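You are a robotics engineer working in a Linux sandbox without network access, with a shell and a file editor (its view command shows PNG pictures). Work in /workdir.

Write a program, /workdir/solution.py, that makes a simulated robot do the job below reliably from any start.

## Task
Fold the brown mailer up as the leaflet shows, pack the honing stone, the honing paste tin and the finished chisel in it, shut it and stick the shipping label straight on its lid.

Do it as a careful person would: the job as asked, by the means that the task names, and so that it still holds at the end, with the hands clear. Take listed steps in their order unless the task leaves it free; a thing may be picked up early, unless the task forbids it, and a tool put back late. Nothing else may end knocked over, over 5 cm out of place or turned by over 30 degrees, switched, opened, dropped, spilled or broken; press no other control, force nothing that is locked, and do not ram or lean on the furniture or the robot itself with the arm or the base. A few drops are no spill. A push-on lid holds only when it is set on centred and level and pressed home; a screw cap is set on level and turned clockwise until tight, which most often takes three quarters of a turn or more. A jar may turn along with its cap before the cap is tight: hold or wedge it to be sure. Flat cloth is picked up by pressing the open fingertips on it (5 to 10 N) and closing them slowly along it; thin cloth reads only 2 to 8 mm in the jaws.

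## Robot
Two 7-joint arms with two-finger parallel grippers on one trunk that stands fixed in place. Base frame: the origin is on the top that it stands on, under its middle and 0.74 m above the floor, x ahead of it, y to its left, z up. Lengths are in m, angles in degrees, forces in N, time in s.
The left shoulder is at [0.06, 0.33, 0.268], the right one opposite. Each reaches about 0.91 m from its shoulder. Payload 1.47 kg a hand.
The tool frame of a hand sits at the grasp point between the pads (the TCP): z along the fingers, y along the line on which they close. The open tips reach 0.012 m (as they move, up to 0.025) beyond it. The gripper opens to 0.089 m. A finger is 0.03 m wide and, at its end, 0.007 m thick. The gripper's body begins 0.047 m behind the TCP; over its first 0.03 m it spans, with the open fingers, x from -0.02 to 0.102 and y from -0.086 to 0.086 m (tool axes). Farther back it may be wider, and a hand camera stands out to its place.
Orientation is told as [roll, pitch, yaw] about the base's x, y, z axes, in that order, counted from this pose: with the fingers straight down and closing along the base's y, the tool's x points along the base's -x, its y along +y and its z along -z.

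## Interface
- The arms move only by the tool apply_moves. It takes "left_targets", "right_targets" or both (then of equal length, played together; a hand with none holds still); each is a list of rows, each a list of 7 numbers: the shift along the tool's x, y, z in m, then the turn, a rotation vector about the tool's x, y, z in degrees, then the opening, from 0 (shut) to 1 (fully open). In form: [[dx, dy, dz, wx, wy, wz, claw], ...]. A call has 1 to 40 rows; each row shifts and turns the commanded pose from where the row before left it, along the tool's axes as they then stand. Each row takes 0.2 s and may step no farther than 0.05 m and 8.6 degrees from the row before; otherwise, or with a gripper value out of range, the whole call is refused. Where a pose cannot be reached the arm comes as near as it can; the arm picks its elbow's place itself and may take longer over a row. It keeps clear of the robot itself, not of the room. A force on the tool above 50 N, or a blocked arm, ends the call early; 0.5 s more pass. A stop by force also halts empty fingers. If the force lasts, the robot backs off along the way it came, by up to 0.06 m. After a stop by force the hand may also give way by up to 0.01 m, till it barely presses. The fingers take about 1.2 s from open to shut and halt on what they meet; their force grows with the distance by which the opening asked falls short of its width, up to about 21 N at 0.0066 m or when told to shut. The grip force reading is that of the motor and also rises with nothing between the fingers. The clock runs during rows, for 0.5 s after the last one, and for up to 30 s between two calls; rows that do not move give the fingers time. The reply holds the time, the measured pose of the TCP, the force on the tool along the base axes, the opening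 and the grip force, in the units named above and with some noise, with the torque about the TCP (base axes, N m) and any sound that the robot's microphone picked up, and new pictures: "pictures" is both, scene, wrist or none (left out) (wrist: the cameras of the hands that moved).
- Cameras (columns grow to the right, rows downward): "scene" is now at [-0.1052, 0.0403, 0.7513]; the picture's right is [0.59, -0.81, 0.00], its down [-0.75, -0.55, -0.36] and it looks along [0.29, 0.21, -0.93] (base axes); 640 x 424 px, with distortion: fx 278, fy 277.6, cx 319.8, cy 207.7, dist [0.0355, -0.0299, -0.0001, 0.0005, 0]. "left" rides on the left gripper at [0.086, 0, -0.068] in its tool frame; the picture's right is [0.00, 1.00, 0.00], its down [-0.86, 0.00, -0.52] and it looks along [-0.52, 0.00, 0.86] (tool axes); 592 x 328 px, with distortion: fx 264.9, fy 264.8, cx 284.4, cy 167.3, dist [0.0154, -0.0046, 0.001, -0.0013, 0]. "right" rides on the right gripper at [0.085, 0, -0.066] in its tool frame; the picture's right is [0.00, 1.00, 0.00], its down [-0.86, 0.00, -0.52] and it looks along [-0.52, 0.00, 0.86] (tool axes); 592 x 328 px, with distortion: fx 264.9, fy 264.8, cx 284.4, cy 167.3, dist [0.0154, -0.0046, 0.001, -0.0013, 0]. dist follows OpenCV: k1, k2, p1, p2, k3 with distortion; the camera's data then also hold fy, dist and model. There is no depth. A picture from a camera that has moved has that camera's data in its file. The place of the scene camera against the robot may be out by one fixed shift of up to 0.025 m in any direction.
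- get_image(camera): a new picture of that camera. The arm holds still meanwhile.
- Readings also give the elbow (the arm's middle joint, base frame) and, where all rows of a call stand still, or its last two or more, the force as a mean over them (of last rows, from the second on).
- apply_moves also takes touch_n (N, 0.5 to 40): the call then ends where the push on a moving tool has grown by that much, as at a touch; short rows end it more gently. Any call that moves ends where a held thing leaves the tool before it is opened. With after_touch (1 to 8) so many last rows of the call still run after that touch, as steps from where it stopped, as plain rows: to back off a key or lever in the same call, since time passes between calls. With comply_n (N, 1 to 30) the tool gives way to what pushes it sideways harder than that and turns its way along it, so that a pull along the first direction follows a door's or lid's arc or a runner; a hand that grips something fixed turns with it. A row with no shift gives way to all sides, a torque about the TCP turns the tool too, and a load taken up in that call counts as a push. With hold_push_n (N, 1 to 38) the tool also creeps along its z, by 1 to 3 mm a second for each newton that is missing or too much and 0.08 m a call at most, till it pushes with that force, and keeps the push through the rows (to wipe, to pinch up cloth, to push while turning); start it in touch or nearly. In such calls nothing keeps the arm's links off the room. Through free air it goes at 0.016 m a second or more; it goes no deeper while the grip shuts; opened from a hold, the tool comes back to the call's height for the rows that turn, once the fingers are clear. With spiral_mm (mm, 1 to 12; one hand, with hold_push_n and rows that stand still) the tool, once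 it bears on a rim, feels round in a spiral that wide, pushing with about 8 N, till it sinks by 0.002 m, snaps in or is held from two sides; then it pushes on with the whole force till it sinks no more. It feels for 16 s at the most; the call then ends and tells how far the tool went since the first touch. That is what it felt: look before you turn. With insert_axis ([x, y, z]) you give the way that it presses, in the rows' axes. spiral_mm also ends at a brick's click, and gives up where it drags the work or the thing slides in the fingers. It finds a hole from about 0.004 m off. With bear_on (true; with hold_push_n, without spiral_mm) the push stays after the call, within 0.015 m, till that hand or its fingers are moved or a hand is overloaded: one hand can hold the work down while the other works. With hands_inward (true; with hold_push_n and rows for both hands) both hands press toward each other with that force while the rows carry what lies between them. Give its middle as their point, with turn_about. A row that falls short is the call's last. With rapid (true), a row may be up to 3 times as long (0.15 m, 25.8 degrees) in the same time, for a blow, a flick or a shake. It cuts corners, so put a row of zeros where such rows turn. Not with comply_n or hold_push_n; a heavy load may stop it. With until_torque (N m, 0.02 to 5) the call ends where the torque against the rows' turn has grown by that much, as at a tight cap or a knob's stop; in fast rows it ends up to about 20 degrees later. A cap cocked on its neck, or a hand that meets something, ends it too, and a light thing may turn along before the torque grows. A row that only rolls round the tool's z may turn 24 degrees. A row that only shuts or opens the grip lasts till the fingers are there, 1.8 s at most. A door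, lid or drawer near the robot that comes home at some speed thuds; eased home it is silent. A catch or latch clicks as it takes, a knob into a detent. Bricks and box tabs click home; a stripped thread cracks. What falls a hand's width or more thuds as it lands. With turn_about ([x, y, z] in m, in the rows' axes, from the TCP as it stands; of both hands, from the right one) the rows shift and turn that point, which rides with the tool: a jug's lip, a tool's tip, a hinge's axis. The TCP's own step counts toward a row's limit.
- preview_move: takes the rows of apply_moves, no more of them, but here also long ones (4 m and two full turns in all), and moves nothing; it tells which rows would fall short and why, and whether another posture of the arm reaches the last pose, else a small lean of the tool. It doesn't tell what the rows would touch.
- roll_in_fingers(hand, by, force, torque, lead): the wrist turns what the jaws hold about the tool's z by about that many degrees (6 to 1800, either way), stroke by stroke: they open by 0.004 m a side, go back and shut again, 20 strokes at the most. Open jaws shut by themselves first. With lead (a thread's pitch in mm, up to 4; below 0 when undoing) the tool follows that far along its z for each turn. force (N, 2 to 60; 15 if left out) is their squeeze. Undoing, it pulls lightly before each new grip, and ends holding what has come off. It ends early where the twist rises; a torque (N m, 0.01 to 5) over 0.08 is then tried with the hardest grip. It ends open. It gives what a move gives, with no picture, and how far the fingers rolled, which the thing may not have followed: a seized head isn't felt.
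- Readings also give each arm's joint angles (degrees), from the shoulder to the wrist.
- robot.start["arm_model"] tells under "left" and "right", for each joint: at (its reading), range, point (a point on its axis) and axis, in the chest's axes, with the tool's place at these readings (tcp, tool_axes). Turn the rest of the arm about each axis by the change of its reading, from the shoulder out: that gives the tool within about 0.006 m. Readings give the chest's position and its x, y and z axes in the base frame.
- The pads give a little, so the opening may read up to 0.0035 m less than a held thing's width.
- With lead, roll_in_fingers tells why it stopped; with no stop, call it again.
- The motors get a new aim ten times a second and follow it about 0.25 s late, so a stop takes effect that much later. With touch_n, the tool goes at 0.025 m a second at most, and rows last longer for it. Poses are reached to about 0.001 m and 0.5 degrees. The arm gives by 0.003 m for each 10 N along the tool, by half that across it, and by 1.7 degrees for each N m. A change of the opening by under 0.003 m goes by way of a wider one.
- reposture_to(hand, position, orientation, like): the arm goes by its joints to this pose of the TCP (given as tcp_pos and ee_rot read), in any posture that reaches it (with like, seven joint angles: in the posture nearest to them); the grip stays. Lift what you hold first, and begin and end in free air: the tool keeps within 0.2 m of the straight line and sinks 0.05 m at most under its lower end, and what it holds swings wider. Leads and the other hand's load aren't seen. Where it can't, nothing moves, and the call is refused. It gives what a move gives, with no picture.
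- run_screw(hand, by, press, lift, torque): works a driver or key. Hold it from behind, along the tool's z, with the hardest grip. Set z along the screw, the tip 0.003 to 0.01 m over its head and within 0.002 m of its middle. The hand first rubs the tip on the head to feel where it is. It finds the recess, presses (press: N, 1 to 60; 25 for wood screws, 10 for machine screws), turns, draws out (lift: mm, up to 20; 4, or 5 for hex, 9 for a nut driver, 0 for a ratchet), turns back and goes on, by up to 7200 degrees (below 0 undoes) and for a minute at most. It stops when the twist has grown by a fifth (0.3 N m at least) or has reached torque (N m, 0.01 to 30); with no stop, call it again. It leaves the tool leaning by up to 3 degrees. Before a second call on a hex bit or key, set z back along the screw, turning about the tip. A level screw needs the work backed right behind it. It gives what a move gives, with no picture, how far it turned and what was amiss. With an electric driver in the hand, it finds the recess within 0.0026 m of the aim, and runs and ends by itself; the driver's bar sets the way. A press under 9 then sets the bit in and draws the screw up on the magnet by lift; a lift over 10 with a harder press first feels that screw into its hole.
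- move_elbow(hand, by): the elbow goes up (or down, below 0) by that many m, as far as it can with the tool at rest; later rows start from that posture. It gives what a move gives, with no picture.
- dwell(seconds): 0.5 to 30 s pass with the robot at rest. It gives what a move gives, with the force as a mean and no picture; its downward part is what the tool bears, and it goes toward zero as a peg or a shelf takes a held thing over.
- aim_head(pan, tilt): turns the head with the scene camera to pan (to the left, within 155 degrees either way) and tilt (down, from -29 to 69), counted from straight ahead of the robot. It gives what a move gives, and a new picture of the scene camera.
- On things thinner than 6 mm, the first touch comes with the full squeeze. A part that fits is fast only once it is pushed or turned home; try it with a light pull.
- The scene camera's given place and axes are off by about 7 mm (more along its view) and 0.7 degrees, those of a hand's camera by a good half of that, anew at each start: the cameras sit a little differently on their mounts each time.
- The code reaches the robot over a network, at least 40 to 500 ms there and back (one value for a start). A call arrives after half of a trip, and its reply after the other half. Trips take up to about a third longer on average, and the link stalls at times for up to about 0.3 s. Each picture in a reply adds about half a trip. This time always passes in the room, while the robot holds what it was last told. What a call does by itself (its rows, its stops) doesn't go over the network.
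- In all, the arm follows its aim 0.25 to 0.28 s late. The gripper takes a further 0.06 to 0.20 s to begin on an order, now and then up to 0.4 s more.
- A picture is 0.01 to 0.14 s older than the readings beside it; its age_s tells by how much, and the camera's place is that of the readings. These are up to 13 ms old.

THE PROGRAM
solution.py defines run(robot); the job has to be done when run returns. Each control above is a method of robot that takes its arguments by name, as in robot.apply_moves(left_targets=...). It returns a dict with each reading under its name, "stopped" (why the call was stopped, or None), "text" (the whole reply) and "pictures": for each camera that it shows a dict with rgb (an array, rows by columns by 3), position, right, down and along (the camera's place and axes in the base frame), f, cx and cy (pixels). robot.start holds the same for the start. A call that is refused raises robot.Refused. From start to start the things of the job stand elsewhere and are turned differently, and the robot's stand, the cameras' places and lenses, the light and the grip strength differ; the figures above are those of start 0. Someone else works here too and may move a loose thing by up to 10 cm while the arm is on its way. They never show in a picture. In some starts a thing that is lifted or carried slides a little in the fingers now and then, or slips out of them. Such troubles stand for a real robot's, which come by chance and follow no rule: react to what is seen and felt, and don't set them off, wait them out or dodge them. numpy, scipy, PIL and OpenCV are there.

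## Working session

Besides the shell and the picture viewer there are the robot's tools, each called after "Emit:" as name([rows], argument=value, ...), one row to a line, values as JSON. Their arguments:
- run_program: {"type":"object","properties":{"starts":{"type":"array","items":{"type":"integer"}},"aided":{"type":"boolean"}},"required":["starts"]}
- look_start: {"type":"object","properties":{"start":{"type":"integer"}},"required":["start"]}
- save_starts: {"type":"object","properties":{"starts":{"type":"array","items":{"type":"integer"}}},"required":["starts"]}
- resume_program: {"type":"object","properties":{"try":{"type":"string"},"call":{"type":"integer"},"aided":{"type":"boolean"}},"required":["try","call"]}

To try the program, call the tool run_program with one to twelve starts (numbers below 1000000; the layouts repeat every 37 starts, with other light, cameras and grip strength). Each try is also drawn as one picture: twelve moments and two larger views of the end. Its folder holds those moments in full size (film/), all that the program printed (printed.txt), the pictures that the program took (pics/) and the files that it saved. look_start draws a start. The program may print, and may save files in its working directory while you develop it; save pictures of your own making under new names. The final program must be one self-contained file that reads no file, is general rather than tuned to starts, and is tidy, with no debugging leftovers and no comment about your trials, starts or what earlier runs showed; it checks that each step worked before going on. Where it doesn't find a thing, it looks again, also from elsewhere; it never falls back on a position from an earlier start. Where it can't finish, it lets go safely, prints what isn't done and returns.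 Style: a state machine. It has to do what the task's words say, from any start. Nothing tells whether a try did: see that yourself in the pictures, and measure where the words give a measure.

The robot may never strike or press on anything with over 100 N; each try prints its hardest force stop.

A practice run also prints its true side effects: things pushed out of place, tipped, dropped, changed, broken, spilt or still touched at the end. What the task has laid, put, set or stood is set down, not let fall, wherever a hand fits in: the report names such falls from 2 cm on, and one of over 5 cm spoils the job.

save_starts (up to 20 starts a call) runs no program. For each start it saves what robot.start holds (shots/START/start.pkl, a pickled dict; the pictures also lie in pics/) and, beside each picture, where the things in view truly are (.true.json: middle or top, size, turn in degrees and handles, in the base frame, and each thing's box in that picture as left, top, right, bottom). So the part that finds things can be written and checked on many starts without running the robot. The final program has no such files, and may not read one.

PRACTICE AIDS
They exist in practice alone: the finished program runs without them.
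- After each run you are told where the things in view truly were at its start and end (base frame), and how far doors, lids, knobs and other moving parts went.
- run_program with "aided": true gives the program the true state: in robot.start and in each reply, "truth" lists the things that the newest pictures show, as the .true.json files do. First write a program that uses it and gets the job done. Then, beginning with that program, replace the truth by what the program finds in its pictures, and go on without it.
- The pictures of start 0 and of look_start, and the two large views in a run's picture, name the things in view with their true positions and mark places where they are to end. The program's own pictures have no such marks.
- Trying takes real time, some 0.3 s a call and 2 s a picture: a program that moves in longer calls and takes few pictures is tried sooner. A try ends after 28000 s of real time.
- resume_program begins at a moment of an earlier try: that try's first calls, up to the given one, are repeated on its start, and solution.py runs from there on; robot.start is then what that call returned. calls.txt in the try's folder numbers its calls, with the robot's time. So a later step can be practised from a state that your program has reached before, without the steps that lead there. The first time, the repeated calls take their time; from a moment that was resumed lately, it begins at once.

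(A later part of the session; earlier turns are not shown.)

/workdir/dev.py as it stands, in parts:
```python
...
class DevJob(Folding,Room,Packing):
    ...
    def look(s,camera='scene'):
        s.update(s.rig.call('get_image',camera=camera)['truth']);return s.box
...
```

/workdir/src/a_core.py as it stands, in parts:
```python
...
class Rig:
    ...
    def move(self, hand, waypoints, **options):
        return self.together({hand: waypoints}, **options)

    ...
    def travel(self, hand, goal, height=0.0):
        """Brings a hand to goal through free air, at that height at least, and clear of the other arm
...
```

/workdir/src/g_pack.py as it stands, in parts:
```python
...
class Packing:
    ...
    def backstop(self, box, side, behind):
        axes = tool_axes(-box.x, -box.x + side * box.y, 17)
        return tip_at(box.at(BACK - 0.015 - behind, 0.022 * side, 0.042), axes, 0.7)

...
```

```bash
cd /workdir; cat src/e_fold.py
```

```text
# ---------------------------------------------------------------- folding

def near_hand(side):
    """The hand on that side of the mailer."""
    return "left" if side > 0 else "right"


def keyframes(table, count):
    """Evenly spaced rows between the rows of a table."""
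    table = np.array(table, float)
    at = np.linspace(0, len(table) - 1, count)
    return np.stack([np.interp(at, np.arange(len(table)), column) for column in table.T], 1)


class Folding:
    """The steps of the leaflet up to the open tray."""

    def hold_down(self, hand, spot, axes, force, bias=0.0):
        self.rig.travel(hand, tip_at(spot + 0.018 * UP, axes, 0))
        self.rig.press(hand, force, bias)

    def lift_off(self, hand, by=0.05, grip=None):
        """Draws a hand back along its fingers."""
        self.rig.shift(hand, -by * self.rig.aim[hand][1][:, 2], grip)

    def pry(self, hand, crease, outward, reach, force, angle, camera_side):
        """Bends up a flap that lies flat: the flank of the shut fingers presses on its cut edge and takes it along."""
        rig = self.rig
        rig.travel(hand, tip_at(crease + (reach + 0.021) * outward + 0.011 * UP, tool_axes(camera_side), 0))
        rig.shift(hand, -0.017 * UP, touch_n=2, step=0.004)
        floor = rig.pose(hand)[0][2]
        for _ in range(6):
            before = rig.pose(hand)[0]
            level = rig.aim[hand][0] + (floor + 0.0004 - before[2]) * UP
            felt = rig.move(hand, [(level,), (level - 0.009 * outward,)], touch_n=2.5, step=0.002)
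            if felt and (before - rig.pose(hand)[0]) @ outward < 0.0012:
                break
        else:
            raise Failed("the edge of the card was not felt")
        for part in (0.6, 1):
            rig.push(hand, STILL * 3, -outward - 0.2 * UP, part * force)
        seated = rig.aim[hand][0] - arc(outward, 0, reach)
        rig.push(hand, [(seated + arc(outward, a, reach),) for a in np.linspace(0, angle, 11)[1:]],
                          -arc(outward, angle / 3, 1), force)
        rig.shift(hand, arc(outward, 0, reach + 0.012) - arc(outward, angle, reach) * vec(1, 1, 0), step=0.015)

    def raise_front_wall(self):
        rig, box = self.rig, self.box
        side = 1 if box.centre[1] > 0 else -1
        hand, holder = near_hand(side), near_hand(-side)
        rig.park(hand)
        top = tip_at(box.at(FRONT + 0.062, 0.028 * side, 0.04), tool_axes(box.x), 0)
        for y, lean in ((0.01, 0), (-0.005, 0), (-0.005, 8), (-0.01, 14), (-0.015, 20), (-0.02, 26)):
            spot, axes = box.at(-0.018, y * side), tool_axes(side * box.y, -side * box.y, lean)
            if arm_gap(hand, top, tip_at(spot, axes, 0)) > 0:
                break
        self.hold_down(holder, spot, axes, 26, 6 * box.x)
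        self.pry(hand, box.on("base", FRONT, 0.028 * side), box.x, WALL, 13, 40, box.x)
        box = self.look()
        if box.folds["front"] < 7:
            raise Failed("the front wall did not come up")
        crease, axes = box.on("base", FRONT, 0.06 * side), tool_axes(-side * box.y, box.x, 25)

        def under(angle, depth):
            return tip_at(crease + arc(box.x, angle, WALL, CARD / 2) + depth * axes[:, 2], axes, 0.33, box.x)
        rig.travel(hand, tip_at(crease + (WALL + 0.008) * box.x + 0.002 * UP, axes, 0.33, box.x))
        rig.move(hand, [tip_at(crease + (WALL - 0.003) * box.x + 0.002 * UP, axes, 0.33, box.x)] + STILL, step=0.005)
        rig.move(hand, [under(*at) for at in ((14, 0.007), (22, 0.008), (30, 0.01), (40, 0.014), (50, 0.021),
                                              (58, 0.028), (63, 0.033))], step=0.01)
        rig.move(hand, [self.on_front_wall(box, side, 65, 0.2)], step=0.004)
        rig.set_grip(hand, 0)
        if rig.width(hand) < 0.001:
            raise Failed("the front wall was not caught")
        self.lift_off(holder, 0.12)
        goal, self.side = self.room_for_lid()
        self.box = box = self.slide(hand, side, box, goal, 65).folded({"front": 65})
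        self.look()
        self.rig.travel(holder, tip_at(box.at(-0.15, -0.07 * side, 0.005), tool_axes(-side * box.y, -side * box.y, 12), 0))

        def lifted(tilt):
            place, axes, grip = self.on_front_wall(box, side, 65 - tilt * 2 / 3)
            crease, rotation = box.on("base", BACK, 0), turn(-box.y, tilt)
            return crease + rotation @ (place - crease) + 0.003 * sin(tilt) * UP, rotation @ axes, grip
        rig.move(hand, [lifted(tilt) for tilt in np.linspace(0, 90, 16)])
        self.look()
        rig.move(hand, [lifted(tilt) for tilt in np.linspace(90, 42, 7)])
        self.lift_off(holder, 0.2)
        rig.move(hand, [lifted(tilt) for tilt in np.linspace(42, 0, 7)])
        self.look()
        rig.move(hand, [self.on_front_wall(box, side, a) for a in (72, 80, 88, 95, 102, 94, 86, 78, 70, 60)])
        rig.set_grip(hand, 0.3)
        self.lift_off(hand)
        self.look()

    def on_front_wall(self, box, side, angle, grip=0):
        """The waypoint of a hand that has the front wall, at that angle, between its fingers."""
        return tip_at(box.on("base", FRONT, 0.06 * side) + arc(box.x, angle, 0.03),
                      tool_axes(-side * box.y, box.x, 90 - angle), grip)

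    def slide(self, hand, side, box, goal, angle):
        """Draws the mailer over the table by its front wall."""
        way = [box.moved(box.centre + (goal.centre - box.centre) * part, box.facing + (goal.facing - box.facing) * part)
               for part in np.linspace(0, 1, 6)]
        poses = [self.on_front_wall(stop, side, angle) for stop in way]
        self.rig.move(hand, [(place + 0.003 * UP, axes, grip) for place, axes, grip in poses] + poses[-1:],
                      step=0.015, swing=3)
        return way[-1]

    def front_path(self, box, side):
        axes = tool_axes(box.x)
        return [box.folded({"front": angle}).against("front", FRONT + reach, 0.088 * side, axes)
                for angle, reach in keyframes([(box.folds["front"] - 10, 0.036), (85, 0.046), (120, 0.05), (140, 0.054)], 16)]

    def back_path(self, box, side):
        axes, rest, way = tool_axes(side * box.y), box.folds["back"], []
        for back, lid, reach, y in keyframes([(rest - 8, 0, 0.115, 0.131), ((rest + 85) / 2, 13, 0.146, 0.131), (85, 17, 0.15, 0.131),
                                              (107, 20, 0.14, 0.126), (120, 12, 0.1, 0.104), (131, 4, 0.066, 0.088),
                                              (142, 0, 0.054, 0.085)], 25):
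            bent = box.folded({"back": back, "lid": lid})
            name = ("wing", side) if y > WING + 0.007 else "lid" if reach > WALL else "back"
            way.append(bent.against(name, BACK - reach, y * side, axes))
        return way

    def crease(self, hand, goal):
        """Presses on till the hand is there, although the arm gives."""
        for force in (20, 27, 31, 35, 38):
            short = goal - self.rig.pose(hand)[0]
            if short[2] > -0.002:
                break
            self.rig.push(hand, STILL * 4, short * vec(1, 1, 0) + 1.3 * short[2] * UP, force)

    def raise_back_wall(self):
        rig, box, side = self.rig, self.box, self.side
        hand, holder = near_hand(-side), near_hand(side)
        self.hold_down(holder, box.at(0.01, 0.185 * side), tool_axes(box.x, side * box.y, 39), 18)
        way = self.front_path(box, side)
        rig.travel(hand, way[0])
        rig.move(hand, way, step=0.015)
        self.crease(hand, self.look().folded({"front": 160}).against("front", FRONT + 0.055, 0.088 * side, way[0][1])[0])
        self.look()
        rig.move(hand, way[:4:-1] + [(way[5][0] + 0.04 * UP,)])
        box = self.look()
        way = self.back_path(box, side)
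        rig.travel(hand, way[0])
        for k in (0, 7, 14):
            rig.move(hand, way[k:k + 7], step=0.02)
            self.look()
        rig.move(hand, way[21:], step=0.01)
        self.look()
        rig.move(hand, way[20:3:-1], step=0.03)
        self.lift_off(holder)
        rig.shift(hand, -0.02 * box.x + 0.03 * UP)
        self.look()

    @staticmethod
    def holding(box, side, angle, grip=0.0):
        """The waypoint of the hand on that side when it holds the front wall at that angle."""
        return tip_at(box.on("base", FRONT, 0.03 * side) + arc(box.x, angle, 0.024),
                      turn(box.y, 90 - angle) @ tool_axes(side * box.y, side * box.y, 22), grip)

    def take_front_wall(self, side):
        rig, hand, box = self.rig, near_hand(side), self.box
        place, axes, grip = self.holding(box, side, box.folds["front"], grip=0.4)
        rig.travel(hand, (place - 0.065 * axes[:, 2], axes, grip))
        rig.move(hand, [(place,)], step=0.02)
        rig.set_grip(hand, 0)
        if rig.width(hand) < 0.001:
            raise Failed("the front wall was not caught")
        self.held = side
        return self.look()

    def carry(self, goal):
        """Slides the mailer to goal by the front wall."""
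        box = self.box
        way = [self.holding(box.moved(box.centre + (goal.centre - box.centre) * part, box.facing + (goal.facing - box.facing) * part),
                            self.held, box.folds["front"]) for part in np.linspace(0, 1, 6)]
        self.rig.move(near_hand(self.held), [(place + 0.002 * UP, axes) for place, axes, _ in way] + way[-1:], step=0.025, swing=5)
        self.box = box.moved(goal.centre, goal.facing)
        return self.look()

    def leave_front_wall(self):
        self.rig.set_grip(near_hand(self.held), 0.4)
        self.lift_off(near_hand(self.held), 0.07)

    def ear_path(self, box, end, side):
        """The hand leans out of the way of the lid and its wing."""
        name, way = ("front ear" if end > 0 else "back ear", side), []
        table = [(0, 90, 14), (168, 90, 14)] if end > 0 else [(0, 90, 47), (45, 90, 44), (88, 85, 30), (132, 75, 18), (176, 60, 16)]
        for angle, bearing, lean in keyframes(table, 21):
            axes = tool_axes(box.x, cos(bearing) * box.x + sin(bearing) * side * box.y, lean)
            way.append(box.folded({name: angle}).against(name, end * 0.087, side * (EAR + 0.04), axes))
        behind = 0.014 + 0.057 * sin(max(0, -box.folds[name]))
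        return [(way[0][0] + end * behind * box.x, *way[0][1:])] + way

    def fold_ears(self, side):
        rig, hand = self.rig, near_hand(side)
        for end in (-1, 1):
            way = self.ear_path(self.box, end, side)
            rig.travel(hand, (way[0][0] - 0.05 * way[0][1][:, 2], *way[0][1:]))
            rig.move(hand, way + STILL, step=0.02)
            self.look()
            rig.move(hand, way[:-10:-1])
            self.lift_off(hand, 0.065)
            self.look()

    def side_path(self, box, side):
        """The inner finger lifts the side, lays it over the ears and rolls its end down, while the outer one backs the wall."""
        way, inward = [], -side * box.y
        for outer, top, inner, reach, lean, grip in keyframes([
                (14, 6, 6, 0.04, 45, 0), (50, 8, 8, 0.04, 42, 0), (88, 10, 10, 0.04, 32, 0.3),
                (91, 45, 15, 0.041, 30, 0.72), (91, 70, 20, 0.041, 26, 0.72)], 21):
            bent = box.folded({("outer", side): outer, ("top", side): top, ("inner", side): inner})
            way.append(bent.against(("inner", side), 0.014, side * (INNER + reach), tool_axes(box.x, -inward, lean), grip, inward))
        for down, reach, lean in keyframes([(8, 0.043, 24), (28, 0.048, 17), (48, 0.053, 8), (66, 0.057, 0)], 16):
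            bent = box.folded({("outer", side): 90, ("top", side): 90, ("inner", side): down})
            tip = bent.on(("inner", side), 0.014, side * (INNER + reach), -CARD / 2)
            grip = (SIDE + CARD / 2 - side * box.local(tip)[1]) / cos(lean) / SPAN
            way.append(tip_at(tip, tool_axes(box.x, -inward, lean), grip, inward))
        return way

    def take_back_ear(self, side):
        """Grips that back ear and draws the back wall upright by it."""
        rig, hand, box = self.rig, near_hand(side), self.box

        def on_ear(back, ear, grip=0.0):
            bent = box.folded({"back": back, ("back ear", side): ear})
            rotation = bent.frame(("back ear", side))[0]
            along, down = side * rotation[:, 1], rotation[:, 0]
            axes = np.stack([along, np.cross(down, along), down], 1) @ turn(EY, -22)
            return tip_at(bent.on(("back ear", side), BACK - 0.02, side * (EAR + 0.033)), axes, grip)
        place, axes, grip = on_ear(box.folds["back"], 90, 0.33)
        rig.travel(hand, (place - 0.06 * axes[:, 2], axes, grip))
        rig.move(hand, [(place,)], step=0.02)
        rig.set_grip(hand, 0)
        if rig.width(hand) < 0.001:
            raise Failed("the back ear was not caught")
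        rig.move(hand, [on_ear(back, 90) for back in np.linspace(box.folds["back"], 84, 7)])
        self.look()

    def fold_side(self, side):
        rig, hand, holder, box = self.rig, near_hand(side), near_hand(-side), self.box
        way = self.side_path(box, side)
        below = tip_at(box.at(0.014, side * (SIDE_REACH - 0.019), 0.02), way[0][1], 0)
        rig.travel(hand, (below[0] + 0.03 * side * box.y + 0.004 * UP, *below[1:]))
        (place, axes), crease = rig.aim[holder], box.on("base", 0, -side * SIDE)
        lift = [(crease + rotation @ (place - crease), rotation @ axes)
                for rotation in (turn(side * box.x, tilt) for tilt in np.linspace(0, 10, 6))]
        rig.move(holder, lift)
        rig.move(hand, [below], step=0.015)
        self.look()
        rig.together({holder: lift[::-1], hand: [(below[0] + (way[0][0] - below[0]) * part,) for part in np.linspace(0, 1, 6) ** 2]})
        self.look()
        rig.move(hand, way[:6], step=0.02)
        self.look()
        rig.move(hand, way[6:11], step=0.02)
        self.look()
        for k in range(11, 37, 9):
            felt = rig.move(hand, way[k:k + 9], step=0.015, touch_n=18)
            self.look()
            if felt:
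                raise Failed("the side would not roll")
        shut = tip_at(box.at(0.014, side * EAR, 0.011), tool_axes(box.x), 0.1)
        rig.move(hand, [(way[-1][0] + (shut[0] - way[-1][0]) * part, None, way[-1][2] * (1 - part)) for part in (0.2, 0.4, 0.6, 0.8, 1)] + STILL * 3)
        self.look()
        for force in (8, 14, 20):
            if rig.width(hand) < 0.0112:
                break
            rig.push(hand, STILL * 6, side * box.y, force)
            self.look()

    def bend_lid_back(self, side):
        """Makes room above the tray."""
        rig, hand, box = self.rig, near_hand(side), self.box
        way = [box.folded({"lid": angle}).against("tuck", -0.278, 0.03 * side, tool_axes(box.x), face=1)
               for angle in np.linspace(box.folds["lid"] + 8, -42, 9)]
        rig.travel(hand, way[0])
        rig.move(hand, way + way[-2::-1], step=0.03)
        self.lift_off(hand, 0.04)
        self.look()

    def seat_side(self, side):
        """Lets go of a rolled side and presses its tabs home. The hand stays there to hold the tray."""
        rig, hand, box = self.rig, near_hand(side), self.box
        rig.set_grip(hand, 0.3)
        rig.move(hand, [(rig.aim[hand][0] + 0.07 * UP,), tip_at(box.at(0.014, side * EAR, 0.08), tool_axes(box.x, side * box.y, 10), 0)] + STILL)
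        rig.press(hand, 22)
        self.look()

    def fold_wing(self, side):
        rig, hand, box = self.rig, near_hand(side), self.box

        def on_wing(lid, angle, grip=0.0):
            bent = box.folded({"lid": lid, ("wing", side): angle})
            rotation = bent.frame(("wing", side))[0]
            outward, down = side * rotation[:, 1], rotation[:, 0]
            axes = np.stack([outward, np.cross(down, outward), down], 1) @ turn(EY, -12)
            return tip_at(bent.on(("wing", side), -0.198, side * 0.132), axes, grip)
        upright = 90 - box.folds["back"]
        place, axes, grip = on_wing((box.folds["lid"] + upright) / 2, 0, 0.55)
        rig.travel(hand, (place - 0.055 * axes[:, 2], axes, grip))
        rig.move(hand, [(place,)], step=0.03)
        rig.set_grip(hand, 0)
        if rig.width(hand) < 0.001:
            raise Failed("the wing was not caught")
        rig.move(hand, [on_wing(upright, angle) for angle in np.linspace(0, 125, 17)])
        self.look()
        rig.move(hand, [on_wing(upright, angle) for angle in np.linspace(125, 68, 8)])
        rig.set_grip(hand, 0.3)
        self.lift_off(hand, 0.07)
        self.look()

    def pinch_path(self, box, side):
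        """From the side, one finger lays the wing against the lid while the other comes to back the lid."""
        way, lid = [], box.frame("lid")[0]
        normal, down = lid[:, 2], lid[:, 0]
        axes = np.stack([side * box.y, np.cross(down, side * box.y), down], 1) @ turn(EY, -55)
        for angle, spare in keyframes([(box.folds["wing", side] - 14, 0.014), (90, 0.012), (125, 0.004), (160, 0)], 13):
            bent = box.folded({("wing", side): angle})
            place = bent.against(("wing", side), -0.198, side * (WING + 0.039), axes, 0.4, normal)[0]
            pad = place + tip_offset(axes, 0.4, normal)
            grip = ((pad - box.on("lid", LID, 0, -CARD / 2)) @ normal + spare) / SPAN
            way.append(tip_at(pad, axes, grip, normal))
        return way

    def pinch_wing(self, side):
        rig, hand = self.rig, near_hand(side)
        way = self.pinch_path(self.box, side)
        rig.travel(hand, (way[0][0] + 0.03 * side * self.box.y, *way[0][1:]))
        rig.move(hand, way + STILL * 4, step=0.01)
        self.look()
        rig.move(hand, way[:1:-1] + [(way[0][0] + 0.02 * side * self.box.y,)])
        self.look()

    def fold_tuck(self, side):
        rig, hand, box = self.rig, near_hand(side), self.box

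        def on_tuck(lid, angle, grip=0.0):
            bent = box.folded({"lid": lid, "tuck": angle})
            down = bent.frame("tuck")[0][:, 0]
            return tip_at(bent.on("tuck", TUCK - 0.027, side * 0.03), np.stack([side * box.y, np.cross(down, side * box.y), down], 1), grip)
        lid = box.folds["lid"]
        place, axes, grip = on_tuck(lid, (90 - box.folds["back"] - lid) / 2, 0.6)
        rig.travel(hand, (place - 0.05 * axes[:, 2], axes, grip))
        rig.move(hand, [(place,)], step=0.03)
        rig.set_grip(hand, 0)
        if rig.width(hand) < 0.001:
            raise Failed("the tuck was not caught")
        rig.move(hand, [on_tuck(*at) for at in keyframes([(lid, 10), (-48, 55), (-52, 104)], 15)])
        self.look()
        rig.move(hand, [on_tuck(*at) for at in keyframes([(-52, 104), (-20, 55)], 6)])
        rig.set_grip(hand, 0.3)
        self.lift_off(hand, 0.05)
        self.look()
```

```bash
cd /workdir; cat src/f_room.py src/g_pack.py dev.py solution.py kin.py lib0.py tools/last.sh tools/draw.py
```

```text
def gap_to_rectangle(points, centre, facing, size):
    """How far the nearest of the points is from a rectangle on the table."""
    local = (points[..., :2] - centre[:2]) @ turn(UP, facing)[:2, :2]
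    return np.linalg.norm(np.maximum(np.abs(local) - vec(*size[:2]) / 2, 0), axis=-1).min(-1)


class Room:
    """Finds places on the table."""

    def room_for_lid(self):
        """Where the mailer can stand while its lid is swung up, and by which side's wing that is done."""
        box, best = self.box, (np.inf, None, None)
        blank = Mailer((0, 0), 0, {"front": 90}).points(0.03)
        start = gap_to_rectangle(box.points(0.03), *self.feeder)
        for x in np.arange(0.28, min(0.365, self.table_edge - 0.029), 0.01):
            for y in box.centre[1] + np.arange(-0.16, 0.161, 0.02):
                for facing in range(-30, 31, 10):
                    goal = box.moved((x, y), facing)
                    way = np.array([blank @ turn(UP, box.facing + (facing - box.facing) * part).T
                                    + box.centre + (goal.centre - box.centre) * part for part in (0.25, 0.5, 0.75, 1)])
                    if gap_to_rectangle(way, *self.feeder).min() < min(start, 0.02):
                        continue
                    cost = np.linalg.norm(goal.centre - box.centre) + 0.002 * abs(facing) + 0.001 * abs(facing - box.facing)
                    cost += 10 * max(0, 0.008 - self.fixtures(way[-1]).min())
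                    cost += sum(0.15 for item in self.items.values() if gap_to_rectangle(way, *item).min() < 0.015)
                    for side in SIDES:
                        finger, holder = goal.at(-0.26, 0.12 * side), goal.at(0, 0.16 * side)
                        lacks = (0.08 - self.fixtures(finger[None])[0], holder[0] + 0.03 - self.table_edge,
                                 0.08 - gap_to_rectangle(np.array([finger, holder + 0.05 * side * goal.y]), *self.feeder),
                                 abs(finger[1]) - 0.15, 0.085 - finger[0])
                        best = min(best, (cost + 20 * np.maximum(lacks, 0).sum(), goal, side), key=lambda entry: entry[0])
        print('room', best[0], best[1].centre, best[1].facing, best[2])
        return best[1:]

    @staticmethod
    def fixtures(points):
        """How far points are from the feet of the mast and the arms."""
        feet = np.array([(-0.014, 0, 0.055), (0.06, 0.33, 0.065), (0.06, -0.33, 0.065)])
        return (np.linalg.norm(points[:, None, :2] - feet[:, :2], axis=2) - feet[:, 2]).min(1)


# ---------------------------------------------------------------- packing and shutting

STONE, TIN, CHISEL = "honing stone", "honing paste tin", "finished chisel"
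SIZES = {STONE: (0.1, 0.028, 0.017), TIN: (0.051, 0.051, 0.018), CHISEL: (0.17, 0.024, 0.02)}
BERTHS = {STONE: (0.004, -0.044), TIN: (-0.031, 0.032), CHISEL: (0.008, -0.025)}     # where the fingers let go
HANDLE = 0.025                      # from the chisel's middle to where its handle is held
TIP_HEIGHT = 0.007                  # of the fingertips over the foot of what they hold


class Packing:
    """Puts the three things into the tray and shuts the lid."""

    def pick(self, hand, name):
        rig, box = self.rig, self.box
        centre, facing, _ = self.items[name]
        along = vec(cos(facing), sin(facing), 0)
        spot = centre * vec(1, 1, 0) - (HANDLE * along if name == CHISEL else 0)
        outward = unit((spot - SHOULDER[hand]) * vec(1, 1, 0))
        way = 1 if along @ outward > 0 else -1
        if name == TIN:
            axes, laid = tool_axes(outward, outward, 10), tool_axes(box.x, box.x, 10)
        else:
            axes, laid = tool_axes(way * along), tool_axes((way if name == CHISEL else -1) * box.y)
        snug = SIZES[name][1] / SPAN
        place = tip_at(spot + (TIP_HEIGHT + 0.002 * (name == TIN)) * UP, axes, snug)[0]
        rig.travel(hand, (place + 0.06 * UP, axes, snug + 0.28), 0.1)
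        self.look(hand)
        rig.move(hand, [(place + 0.022 * UP,)])
        self.look(hand)
        if not rig.move(hand, [(place,)], step=0.005, touch_n=4):
            rig.set_grip(hand, 0)
            if abs(rig.width(hand) - SIZES[name][1]) < 0.007:
                ends = centre + np.outer(np.linspace(-0.45, 0.45, 7) * SIZES[name][0], along)
                rig.load[hand] = (ends - place) @ axes
                return laid
            rig.set_grip(hand, snug + 0.28)
        rig.move(hand, [(place + 0.06 * UP,)])
        self.look(hand)
        print('again',self.items[name])
        return self.pick(hand, name)

    def lay_in(self, hand, name, axes):
        rig, box = self.rig, self.box
        held = rig.width(hand) / SPAN
        place = tip_at(box.at(*BERTHS[name], CARD + TIP_HEIGHT), axes, held)[0]
        rig.shift(hand, 0.05 * UP)
        rig.travel(hand, (tip_at(box.at(0.04, BERTHS[name][1], 0.095), axes, held)[0], axes, 0), 0.12)
        self.look(hand)
        rig.move(hand, [(place + 0.08 * UP,), (place + 0.018 * UP,)], step=0.03)
        rig.move(hand, [(place - 0.004 * UP,)], step=0.004, touch_n=3)
        rig.set_grip(hand, held + 0.1)
        rig.load[hand] = np.zeros((0, 3))
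        rig.shift(hand, 0.04 * UP, step=0.02)
        rig.move(hand, [tip_at(box.at(0.035, BERTHS[name][1], 0.09), axes, held + 0.1)])
        self.look(hand)

    def push_stone_back(self, hand):
        rig, box = self.rig, self.box
        axes = tool_axes(box.x)
        rig.move(hand, [tip_at(box.at(0.039, -0.038, z), axes, 0.3) for z in (0.09, 0.03)])
        rig.move(hand, [tip_at(box.at(x, -0.038, 0.01), axes, 0.3) for x in (0.039, -0.014)], step=0.012)
        rig.move(hand, [tip_at(box.at(x, -0.038, z), axes, 0.3) for x, z in ((-0.005, 0.012), (0.035, 0.09))])
        self.look(hand)

    def tuck_path(self, box, side, table, count):
        """Rows of the table: the lid's slope, the tuck's fold, the hand's lean."""
        return [box.folded({"lid": 180 - box.folds["back"] - slope, "tuck": tuck}).against(
                    "tuck", TUCK - 0.035, 0.01 * side, tool_axes(side * box.y, box.x, lean), 0.47, box.x)
                for slope, tuck, lean in keyframes(table, count)]

    def backstop(self, box, side, behind):
        axes = tool_axes(-box.x, -box.x + side * box.y, 17)
        return tip_at(box.at(BACK - 0.015 - behind, 0.022 * side, 0.042), axes, 0.7)

    def shut(self, side):
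        """One fingertip leads the tuck down behind the front wall; the other comes to bear on the lid and takes it home."""
        rig, hand, stop, box = self.rig, near_hand(side), near_hand(-side), self.box
        start = 180 - box.folds["back"] - box.folds["lid"]
        way = self.tuck_path(box, side, [(start + 8, box.folds["tuck"] - 4, 0), (86, 62, 5), (58, 76, 14)], 11)
        rig.travel(hand, way[0])
        rig.move(hand, way, step=0.025)
        self.look()
        place, axes, grip = self.backstop(box, -side, 0.025)
        rig.travel(stop, (place - 0.09 * side * box.y - 0.01 * box.x, axes, grip))
        rig.move(stop, [(place,)])
        rig.move(stop, [self.backstop(box, -side, 0)], step=0.006)
        box = self.look().folded({"back": 90})
        way = self.tuck_path(box, side, [(58, 80, 14), (43, 99, 21), (31, 109, 30), (20, 103, 28)], 16)
        for k in (0, 5):
            rig.move(hand, way[k + 1:k + 6], step=0.02)
            self.look()
        rig.move(hand, way[11:], step=0.01, touch_n=15)
        self.look()

        def on_lid(slope, lean, grip):
            return box.folded({"lid": 90 - slope}).against("lid", TUCK + 0.03, 0.01 * side, tool_axes(side * box.y, box.x, lean), grip, -box.x)
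        rig.move(hand, [on_lid(*at) for at in keyframes([(20, 28, 0.47), (18, 18, 0.65), (10, 14, 0.65)], 7)], step=0.01)
        self.look()
        rig.move(hand, [on_lid(-4, 12, 0.65)], step=0.004, touch_n=14)
        self.look()
        rig.shift(hand, 0.06 * UP, step=0.02)
        self.look()
        rig.move(stop, [self.backstop(box, -side, 0.015)])
        self.lift_off(stop, 0.08)
        self.look()
"""dev harness: loads src/*.py into one namespace, adds logging + truth"""
import sys, glob, time, pickle, os
for f in sorted(glob.glob('/workdir/src/*.py')): exec(compile(open(f).read(),f,'exec'),globals())
np.set_printoptions(precision=4,suppress=True,linewidth=220)
TRUTH={};REC=[]
class Spy:
    def __init__(s,robot):
        s._r=robot;REC.append(('start',{},{a:b for a,b in robot.start.items() if a not in('pictures','truth','text')}));s.start=robot.start;s.Refused=robot.Refused;s.n=0;s.take(robot.start);s.quiet=False
    def take(s,rep):
        for t in rep.get('truth') or []: TRUTH[t['name'].replace('brown mailer ','')]=t
    def __getattr__(s,name):
        f=getattr(s._r,name)
        def g(**k):
            s.n+=1;rep=f(**k);s.take(rep);REC.append((name,k,{a:b for a,b in rep.items() if a not in('pictures','truth','text')}));pickle.dump(REC,open('rec.pkl','wb'))
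            fr=sys._getframe(1);names=[]
            while fr:
                if fr.f_code.co_name not in('call','play','together','move','shift','run','<lambda>','<module>','g') and ('/workdir' in fr.f_code.co_filename or 'solution' in fr.f_code.co_filename): names.append(f'{fr.f_code.co_name}:{fr.f_lineno}')
                fr=fr.f_back
            hs=[h for h in HANDS if h+'_targets' in k or k.get('hand')==h or np.linalg.norm(rep.get(h+'_wrist_force',0))>2.5]
            extra=[l for l in rep['text'].split('\n') if not l.startswith(('left_','right_','time_s','chest','head','left joints','right joints','truth'))]
            ex=' | '.join(extra).replace("the force on the tool changed by as much as was asked; the commanded pose now lies on the row's line, as far along as the tool got",'touch')[:230]
            o=f"#{s.n} {rep.get('time_s',0):.0f}s {'<'.join(names[:2])} {name if name!='apply_moves' else ''}"
            for h in hs: o+=f" {h[0]}{np.round(np.array(rep[h+'_tcp_pos'])*1e3,1)} F={rep[h+'_wrist_force']} w={rep[h+'_gripper_width']*1e3:.1f}"+(f" T={rep[h+'_ft_torque']} q={np.round(rep[h+'_joint angles']).astype(int)}" if VERB[0] else '')+(f" ELBOW{rep[h+'_elbow'][2]:.2f}" if rep[h+'_elbow'][2]<0.3 else '')
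            if rep.get('truth'):
                T=rep['truth'];o+=' '+str({SHORT(t['name']):t['now'] for t in T if 'now' in t and abs(t['now'])>0.9})+str([(t['centre'],t['yaw'],t['tilt']) for t in T if t['name']=='brown mailer'])
            print(o,ex);return rep
        return g
VERB=[0]
def SHORT(n): return n.replace('brown mailer ','').replace('right ','+').replace('left ','-').replace(' wall','')
def log(): sys.stdout=open('log.txt','w',buffering=1)
def true_box():
    t=TRUTH['brown mailer'];R=turn(UP,t['yaw']-90);return vec(t['centre'][0],t['centre'][1],0),R[:,0],R[:,1]
def start_no(): return int(os.getcwd().split('start')[-1].split('_')[0].split('/')[0])
def ang(n): return TRUTH[n]['now']
TNAME={'front':'front wall','back':'back wall','lid':'lid','tuck':'tuck flap'}
for _s,_n in((1,'right'),(-1,'left')):
    for _k,_v in(('front ear','front ear'),('back ear','back ear'),('outer','outer wall'),('top','wall top'),('inner','inner wall'),('wing','lid wing')): TNAME[_k,_s]=_n+' '+_v
def true_mailer(things,old=None):
    T={t['name'].replace('brown mailer ',''):t for t in things}
    b=T.get('brown mailer')
    folds=dict(old.folds) if old else {}
    for k,v in TNAME.items():
        if v in T: folds[k]=T[v]['now']
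    if b is None and old is None: return None
    x0=[*b['centre'][:2],b['yaw']-90] if b else [*old.centre[:2],old.facing]
    def res(p):
        m=Mailer(p[:2],p[2],folds);o=[(p[0]-x0[0])*(1 if b else .01),(p[1]-x0[1])*(1 if b else .01),(p[2]-x0[2])*(.001 if b else 1e-5)]
        for k,v in TNAME.items():
            if v in T:
                R,sh=m.frame(PANELS[k][0]);out=R@PANELS[k][2];d=vec(*T[v]['pivot'])-(R@PANELS[k][1]+sh)
                if PANELS[k][0]=='base' or k[0] in('top','inner'): o+=list(d[:2])
                else: ax=np.cross(out,R[:,2]);o+=list((d-ax*(d@ax))[:2]*0.5)
        return o
    p=optimize.least_squares(res,x0,x_scale=[.001,.001,.3]).x
    return Mailer(p[:2],p[2],folds)
EDGE=[.405,.432,.48,.489,.426,.399,.372,.48,.354,.474,.489,.387,.435,.48,.381,.372,.435,.354,.399,.351,.411,.387,.381,.489,.432,.375,.36,.432,.369,.423,.441,.429,.351,.471,.432,.408,.42]
class DevJob(Folding,Room,Packing):
    def __init__(s,robot,things=None):
        s.rig=Rig(robot) if robot else None;s.box=None;s.items={};s.feeder=(vec(0.1,0.55,0),0,(.12,.118));s.table_edge=EDGE[start_no()%37] if robot else 0
        s.update(things or robot.start['truth'])
    def update(s,things):
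        s.box=true_mailer(things,s.box)
        for t in things:
            if t['name'] in('honing stone','honing paste tin','finished chisel'): s.items[t['name']]=(vec(*t['centre']),t['yaw'],t['size'])
            if t['name']=='shipping label' and not hasattr(s,'label'): s.label=t;s.feeder=(vec(*t['centre'])-0.02*turn(UP,t['yaw']-90)[:,0],t['yaw']-90,(.145,.12))
        if s.rig:
            c,f,(a,b)=s.feeder;rect=spread(np.array([(a,b),(a,-b),(-a,-b),(-a,b)])/2,0.02)@turn(UP,f)[:2,:2].T+c[:2]
            s.rig.keep_off(s.box.points(),np.c_[rect,np.full(len(rect),.075)])
    def look(s,camera='scene'):
        s.update(s.rig.call('get_image',camera=camera)['truth']);return s.box
    def save(s,tag):
        d={k:v for k,v in s.__dict__.items() if k!='rig'};d['box']=(s.box.centre,s.box.facing,s.box.folds);d['_rig']=(s.rig.aim,s.rig.grip,s.rig.loaded,{k:v for k,v in s.rig.reply.items() if k!='pictures'})
        pickle.dump(d,open(f'/workdir/state/{start_no()}_{tag}.pkl','wb'));print('SAVED',tag,'at call',s.rig.robot.n+getattr(s,'n0',0))
    @classmethod
    def load(c,robot,tag):
        s=c.__new__(c);d=pickle.load(open(f'/workdir/state/{start_no()}_{tag}.pkl','rb'));rg=d.pop('_rig');robot.start={**rg[3],**robot.start}
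        s.__dict__.update(d);s.box=Mailer(*d['box']);s.rig=Rig(robot);s.rig.aim,s.rig.grip,s.rig.loaded=rg[:3];s.update([]);return s
import sys; sys.path.insert(0,'/workdir')
from dev import *
def run(robot):
    log();j=DevJob.load(Spy(robot),'packed');j.n0=272;t0=time.time()
    try:
        j.shut(-1);j.save('shut')
    except Failed as e: print('FAILED',e)
    print(time.time()-t0)
import numpy as np
from scipy.spatial.transform import Rotation as Rot
def skew(a): return np.array([[0,-a[2],a[1]],[a[2],0,-a[0]],[-a[1],a[0],0]])
class Kin:
    def __init__(s,start,h):
        m=start['arm_model'][h];c=np.array(start['chest position'])
        s.at=np.radians(m['at']);s.lim=np.radians(m['range']);s.pt=np.array(m['point'])+c;s.ax=np.array(m['axis']);s.ax/=np.linalg.norm(s.ax,axis=1)[:,None]
        s.tcp=np.array(m['tcp'])+c;s.R=np.array(m['tool_axes']).T;s.K=[skew(a) for a in s.ax];s.K2=[k@k for k in s.K]
    def fk(s,q):
        R=np.eye(3);t=np.zeros(3);P=np.zeros((7,3));A=np.zeros((7,3))
        for i in range(7):
            P[i]=R@s.pt[i]+t;A[i]=R@s.ax[i];d=q[i]-s.at[i]
            R=R@(np.eye(3)+np.sin(d)*s.K[i]+(1-np.cos(d))*s.K2[i]);t=P[i]-R@s.pt[i]
        return R@s.tcp+t,R@s.R,P,A
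    def ik(s,p,R,q,it=60,pull=None):
        q=np.array(q,float)
        for k in range(it):
            p0,R0,P,A=s.fk(q);e=np.r_[p-p0,0.3*Rot.from_matrix(R@R0.T).as_rotvec()]
            if np.linalg.norm(e)<2e-4 and (pull is None or k>25): return q,True
            J=np.vstack([np.cross(A,p0-P).T,0.3*A.T]);Ji=J.T@np.linalg.inv(J@J.T+1e-4*np.eye(6));dq=Ji@e
            if pull is not None and k<25: dq+=(np.eye(7)-Ji@J)@(pull-q)*0.3
            q=np.clip(q+dq*min(1,0.4/np.abs(dq).max()),s.lim[:,0],s.lim[:,1])
        return q,False
import numpy as np, cv2, time
from scipy.spatial.transform import Rotation as Rot
R0=np.diag([-1.,1,-1])
def rpy(r): return Rot.from_euler('xyz',r,degrees=True).as_matrix()@R0
def pose(rep,h): return np.array(rep[h+'_tcp_pos'],float), rpy(rep[h+'_ee_rot'])
def rows_to(p,R,p1,R1,g,step=0.04,ang=8):
    n=int(max(1,np.ceil(np.linalg.norm(p1-p)/step),np.ceil(np.degrees(Rot.from_matrix(R.T@R1).magnitude())/ang)))
    w=Rot.from_matrix(R.T@R1).as_rotvec()/n
    out=[];Rc=R.copy()
    for i in range(n):
        out.append([*(Rc.T@(p1-p)/n),*np.degrees(w),g]);Rc=Rc@Rot.from_rotvec(w).as_matrix()
    return [[float(x) for x in r] for r in out]
import json
def loadpic(path):
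    d=json.load(open(path[:-4]+'.json'))
    for k in ('position','right','down','along','dist'): d[k]=np.array(d[k],float)
    d['rgb']=cv2.imread(path)[:,:,::-1].copy()
    return d
def K(p): return np.array([[p['f'],0,p['cx']],[0,p.get('fy',p['f']),p['cy']],[0,0,1]])
def rays(p,uv):
    uv=np.array(uv,float).reshape(-1,1,2)
    n=cv2.undistortPoints(uv,K(p),np.array(p['dist'],float)).reshape(-1,2)
    return n[:,:1]*p['right']+n[:,1:]*p['down']+p['along']
def onplane(p,uv,z=0):
    d=rays(p,uv); return p['position']+d*((z-p['position'][2])/d[:,2])[:,None]
def project(p,X):
    X=np.asarray(X,float); sh=X.shape[:-1]; d=X.reshape(-1,3)-p['position']
    z=d@p['along']; z=np.where(z<1e-3,np.nan,z); x=d@p['right']/z; y=d@p['down']/z
    k1,k2,p1,p2,k3=p['dist']; r2=x*x+y*y; r2=np.where(r2>3.0,np.nan,r2); s=1+k1*r2+k2*r2*r2+k3*r2**3
    xd=x*s+2*p1*x*y+p2*(r2+2*x*x); yd=y*s+p1*(r2+2*y*y)+2*p2*x*y
    return np.stack([p['f']*xd+p['cx'],p.get('fy',p['f'])*yd+p['cy']],-1).reshape(*sh,2)
def ortho(p,o,ex,ey,w,h,res):
    u,v=np.meshgrid(np.arange(w),np.arange(h))
    X=np.array(o)+u[...,None]*res*np.array(ex)+v[...,None]*res*np.array(ey)
    m=np.nan_to_num(project(p,X),nan=-99).astype(np.float32)
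    return cv2.remap(p['rgb'],m[...,0],m[...,1],cv2.INTER_CUBIC)
def tri(ps,uvs):
    A=np.zeros((3,3));b=np.zeros(3)
    for p,uv in zip(ps,uvs):
        d=rays(p,uv)[0];d/=np.linalg.norm(d);M=np.eye(3)-np.outer(d,d);A+=M;b+=M@p['position']
    return np.linalg.solve(A,b)
def to_rpy(R): return [float(x) for x in Rot.from_matrix(R@R0.T).as_euler('xyz',degrees=True)]
CAMR=np.array([[0,1,0],[-0.8565,0,-0.5162],[-0.5162,0,0.8565]]).T  # right, down, along in tool
CAMP=np.array([0.086,0,-0.068])
def look_pose(eye,target,right):
    a=np.array(target,float)-eye;a/=np.linalg.norm(a);r=np.array(right,float);r-=a*(a@r);r/=np.linalg.norm(r);d=np.cross(a,r)
    R=np.stack([r,d,a],1)@CAMR.T
    return np.array(eye)-R@CAMP,R
#!/bin/bash
# usage: last.sh [run-prefix] [from-line]
cd /workdir; p=${1:-$(ls runs | tail -1 | cut -c1-3)}; [ "$p" = - ] && p=$(ls runs | tail -1 | cut -c1-3)
for d in runs/${p}_*; do echo "== $d"; python3 tools/short.py $d/log.txt ${2:-1} ${W:-230}; done
"""offline drawings: hand clouds vs mailer, three orthographic views in the box frame"""
import sys;sys.path.insert(0,'/workdir')
from dev import *
def panel_gaps(box,pose):
    P=pose[0]+hand_points(pose[2])@pose[1].T;o={}
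    for n,(*_,out) in PANELS.items():
        R,sh=box.frame(n);L=(P-sh)@R;d=np.array([-cv2.pointPolygonTest(np.float32(out*1e3),(float(a*1e3),float(b*1e3)),True) for a,b in L[:,:2]])
        o[n]=np.hypot(np.maximum(d,0),L[:,2]*1e3).min()-1.5
    o['table']=P[:,2].min()*1e3
    return o
def report(box,pose,lim=6,pre=''):
    g=panel_gaps(box,pose);print(pre,(box.local(pose[0]+tip_offset(pose[1],pose[2]))*1e3).round(0),{(k if isinstance(k,str) else k[0]+'+-'[k[1]<0]):round(float(v),1) for k,v in g.items() if v<lim})
def draw(frames,view='yz',out='/workdir/v/a.png',cols=4,sc=1300,c=(0,0,0.1),size=(420,380)):
    ims=[]
    for box,poses in frames:
        im=np.full((size[1],size[0],3),255,np.uint8);ax={'yz':(1,2),'xz':(0,2),'xy':(0,1)}[view]
        def px(P): L=box.local(P)-c;return np.int32(np.c_[size[0]/2+L[:,ax[0]]*sc,size[1]/2-L[:,ax[1]]*sc])
        for n,(*_,o) in PANELS.items():
            R,sh=box.frame(n);cv2.polylines(im,[px(o@R[:,:2].T+sh)],True,(30,90,160),1,cv2.LINE_AA)
        for pose in poses:
            for u in px(pose[0]+hand_points(pose[2])@pose[1].T): cv2.circle(im,tuple(map(int,u)),1,(0,0,0),-1)
        cv2.rectangle(im,(0,0),(size[0]-1,size[1]-1),(200,200,200));ims.append(im)
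    while len(ims)%cols: ims.append(ims[0]*0+255)
    cv2.imwrite(out,np.vstack([np.hstack(ims[i:i+cols]) for i in range(0,len(ims),cols)]))
```

```bash
cd /workdir
python3 - <<'E'
import re
p='src/g_pack.py';s=open(p).read()
s=s.replace("""        rig.travel(hand, way[0])
        rig.move(hand, way, step=0.025)
        self.look()
        place, axes, grip = self.backstop(box, -side, 0.025)
        rig.travel(stop, (place - 0.09 * side * box.y - 0.01 * box.x, axes, grip))
        rig.move(stop, [(place,)])
""","""        place, axes, grip = self.backstop(box, -side, 0.025)
        rig.travel(stop, (place - 0.2 * side * box.y + 0.04 * UP, axes, grip))
        rig.travel(hand, way[0])
        rig.move(hand, way, step=0.025)
        self.look()
        rig.move(stop, [(place - 0.05 * side * box.y,), (place,)])
""")
open(p,'w').write(s)
E
sed -i 's/j.shut(-1)/j.shut(1)/' solution.py; cat tools/short.py
```

```text
import sys,re
L=open(sys.argv[1]).read().split('\n');n=int(sys.argv[2]);W=int(sys.argv[3])
prev={}
out=[]
for l in L:
    if not l: continue
    l=l.replace('get_image','pic').replace(' taken','').replace(' (the readings are from after the stop)','').replace('; the commanded pose is now the measured one','').replace("'",'').replace('stopped in row','row').replace(', ',',')
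    l=re.sub(r"hardest press of base,trunk or arm so far: \d+ N( \| )?|stops so far: \d+,the hardest at \d+ N( \| )?","",l)
    l=re.sub(r'(travel|push|press|set_grip|lift_off|look|park):\d+<',r'\1<',l)
    def hand(m):
        v=[float(x) for x in m.group(2).split()];F=[float(x) for x in m.group(3).split(',')];h=m.group(1)
        p=prev.get(h);prev[h]=(v,F,m.group(4))
        if p and max(abs(a-b) for a,b in zip(v,p[0]))<.35 and max(abs(a-b) for a,b in zip(F,p[1]))<2.5 and abs(float(m.group(4))-float(p[2]))<.5: return ''
        Fs='' if max(map(abs,F))<1.3 else ' F'+','.join(f'{x:.0f}' if abs(x)>5 else f'{x:.1f}' for x in F)
        w='' if p and abs(float(m.group(4))-float(p[2]))<.4 else ' w'+m.group(4)
        return f" {h}[{' '.join(f'{x:g}' for x in v)}]{Fs}{w}"
    l=re.sub(r' ([lr])\[([-\d. e]+)\] F=\[([^\]]*)\] w=([-\d.]+)',hand,l)
    m=re.search(r'\{([^}]*)\}\[(.*?)\)?\] ',l+' ') if l.startswith('#') else None
    if m:
        d=dict(x.split(': ') for x in m.group(1).split(',') if x);old=prev.setdefault('f',{});ch=[]
        for k,v in d.items():
            if abs(float(v)-old.get(k,0))>1.4: ch.append(f'{k}={float(v):.0f}');old[k]=float(v)
        mm=re.search(r'\[\(\[(.*?)\],(.*?),(.*?)\)\]',l);ps=''
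        if mm:
            c=[float(x)*1e3 for x in mm.group(1).split(',')]+[float(mm.group(2))-90,float(mm.group(3))]
            if 'p' not in prev or max(abs(a-b) for a,b in zip(c,prev['p']))>1.5: prev['p']=c;ps=' box('+' '.join(f'{x:.0f}' for x in c)+')'
        l=re.sub(r'\{[^}]*\}\[(\(.*?\))?\]',('{'+' '.join(ch)+'}' if ch else '')+ps,l,count=1)
    out.append(re.sub(' +',' ',l)[:W])
print('\n'.join(out[n-1:] if n>0 else out[n:]))
```

Emit:
resume_program(try="050_start33", call=272, aided=true)

```text
start 33: the program ran to its end; ended at 467 s after 23 calls; force stops 0; side effects: none; picture: runs/053_start33/film.png
truly, at the start (base frame, m): brown mailer middle [0.321, 0.116, 0.002], turned 90.0 degrees; honing stone middle [0.418, -0.334, 0.009], turned -102.0 degrees; brown mailer inside top [0.317, 0.116, 0.003], turned 90.0 degrees; honing paste tin middle [0.411, -0.218, 0.009], turned -25.0 degrees; finished chisel middle [0.256, -0.209, 0.01], turned -154.0 degrees; shipping label middle [0.162, 0.565, 0.075], turned 71.0 degrees; brown mailer right front ear middle [0.412, 0.248, 0.002], turned to -0.0 degrees (shut 90.0, open 0.0); brown mailer right outer wall middle [0.321, 0.256, 0.002], turned to 0.0 degrees (shut 90.0, open 0.0); brown mailer right wall top middle [0.321, 0.29, 0.002], turned to 0.0 degrees (shut 90.0, open 0.0); brown mailer left inner wall middle [0.32, -0.094, 0.002], turned to 0.0 degrees (shut 90.0, open 0.0); brown mailer right inner wall middle [0.321, 0.325, 0.002], turned to 0.0 degrees (shut 90.0, open 0.0); brown mailer front wall middle [0.413, 0.115, 0.002], turned to 0.0 degrees (shut 90.0, open 0.0); brown mailer left wall top middle [0.32, -0.059, 0.002], turned to 0.0 degrees (shut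 90.0, open 0.0); brown mailer left front ear middle [0.412, -0.017, 0.002], turned to -0.0 degrees (shut 90.0, open 0.0); brown mailer right back ear middle [0.229, 0.248, 0.002], turned to 0.0 degrees (shut 90.0, open 0.0); brown mailer left outer wall middle [0.32, -0.024, 0.002], turned to 0.0 degrees (shut 90.0, open 0.0)
truly, at the end (base frame, m): brown mailer middle [0.362, 0.099, 0.002], turned 90.0 degrees; honing paste tin middle [0.332, 0.131, 0.012], turned -43.0 degrees; shipping label middle [0.162, 0.565, 0.075], turned 71.0 degrees; brown mailer lid middle [0.357, 0.099, 0.062], turned to 94.8 degrees (shut 90.0, open 0.0); brown mailer front wall middle [0.424, 0.099, 0.033], turned to 88.0 degrees (shut 90.0, open 0.0); brown mailer back wall middle [0.299, 0.099, 0.033], turned to 87.4 degrees (shut 90.0, open 0.0); brown mailer right wall top middle [0.362, 0.204, 0.065], turned to 84.8 degrees (shut 90.0, open 0.0); brown mailer right lid wing middle [0.358, 0.196, 0.039], turned to 89.1 degrees (shut 90.0, open 0.0); brown mailer left wall top middle [0.362, -0.006, 0.065], turned to 84.1 degrees (shut 90.0, open 0.0); brown mailer right inner wall middle [0.362, 0.2, 0.034], turned to 94.5 degrees (shut 90.0, open 0.0); brown mailer right outer wall middle [0.362, 0.208, 0.033], turned to 89.6 degrees (shut 90.0, open 0.0); brown mailer left inner wall middle [0.362, -0.002, 0.034], turned to 95.2 degrees (shut 90.0, open 0.0); brown mailer left outer wall middle [0.362, -0.009, 0.033], turned to 89.6 degrees (shut 90.0, open 0.0); brown mailer right back ear middle [0.327, 0.204, 0.033], turned to 89.5 degrees (shut 90.0, open 0.0); packing leaflet middle [-0.17, 0.137, 0.133], turned 93.0 degrees
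truly, parts that move: brown mailer right front ear turns from 90 (shut) to 0 (open) degrees: -0 at the start, -0 to 89.5 on the way, 89.5 at the end; brown mailer right outer wall turns from 90 (shut) to 0 (open) degrees: 0 at the start, 0 to 89.6 on the way, 89.6 at the end; brown mailer right wall top turns from 90 (shut) to 0 (open) degrees: 0 at the start, 0 to 84.8 on the way, 84.8 at the end; brown mailer left inner wall turns from 90 (shut) to 0 (open) degrees: 0 at the start, 0 to 95.2 on the way, 95.2 at the end; brown mailer right inner wall turns from 90 (shut) to 0 (open) degrees: 0 at the start, 0 to 94.5 on the way, 94.5 at the end; brown mailer front wall turns from 90 (shut) to 0 (open) degrees: 0 at the start, 0 to 88.2 on the way, 88 at the end; brown mailer left wall top turns from 90 (shut) to 0 (open) degrees: 0 at the start, 0 to 84.1 on the way, 84.1 at the end; brown mailer left front ear turns from 90 (shut) to 0 (open) degrees: -0 at the start, -0 to 89.5 on the way, 89.5 at the end
```

```bash
cd /workdir; tools/last.sh 053 | grep -v "pic $"; ls runs/053_start33 runs/053_start33/pics | head -60
```

```text
== runs/053_start33
#1 442s travel<shut:83 r[249 -125.4 142.6] w61.9 {-lid wing=87 -back ear=90 -wall top=84 -outer=90 -inner=95 -front ear=90 lid=-17 tuck flap=52 back=84 front=88} box(359 98 2 -1 0) 
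#2 443s travel<shut:83 r[248.3 -124.2 101.8] 
#3 447s travel<shut:84 l[209.1 110.4 224] w41.9 {+lid wing=86} 
#4 450s shut:85 l[374.1 109 182.1] F0.6,1.7,2.7 {tuck flap=77 lid=38 +wall top=85 back=86} 
#6 452s shut:87 r[253.1 76.1 63.5] {+back ear=90} 
#7 453s shut:88 r[275.3 75.1 60.9] F-3.2,-0.5,2.2 w62.4 
#9 455s shut:92 l[397.7 109.2 146.5] F2.9,1.6,3.1 w42.4 {tuck flap=89 lid=54 +lid wing=88} box(361 99 2 0 0) 
#11 457s shut:92 l[405.6 109.1 122.6] F3.3,0.8,2.4 {tuck flap=99 lid=64} 
#13 459s shut:94 l[410.5 108.5 100.2] F1.3,0.8,4.0 r[276.7 74.6 60.9] F-2.6,-0.8,0.8 {lid=76 +front ear=90} 
#15 461s shut:99 l[419.5 108.8 93.1] F-0.7,-1.1,2.7 w58.0 {lid=83 -lid wing=89} 
#17 463s shut:101 l[420.3 109.1 75.7] F-2.0,2.3,12 w59.2 {lid=95 +inner=94} 
#19 464s shut:103 l[418.8 108.9 130.8] w57.4 
#21 465s shut:105 r[263.4 74 61] 
#22 466s lift_off<shut:106 r[246.2 57 138.3] {+outer=90} 
SAVED shut at call 295
42.108617067337036
runs/053_start33:
calls.txt
film
film.png
log.txt
pics
printed.txt
rec.pkl
solution.py

runs/053_start33/pics:
319_right.json
319_right.png
324_scene.json
324_scene.png
327_scene.json
327_scene.png
329_scene.json
329_scene.png
331_scene.json
331_scene.png
333_scene.json
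333_scene.png
335_scene.json
335_scene.png
337_scene.json
337_scene.png
339_scene.json
339_scene.png
342_scene.json
342_scene.png
```

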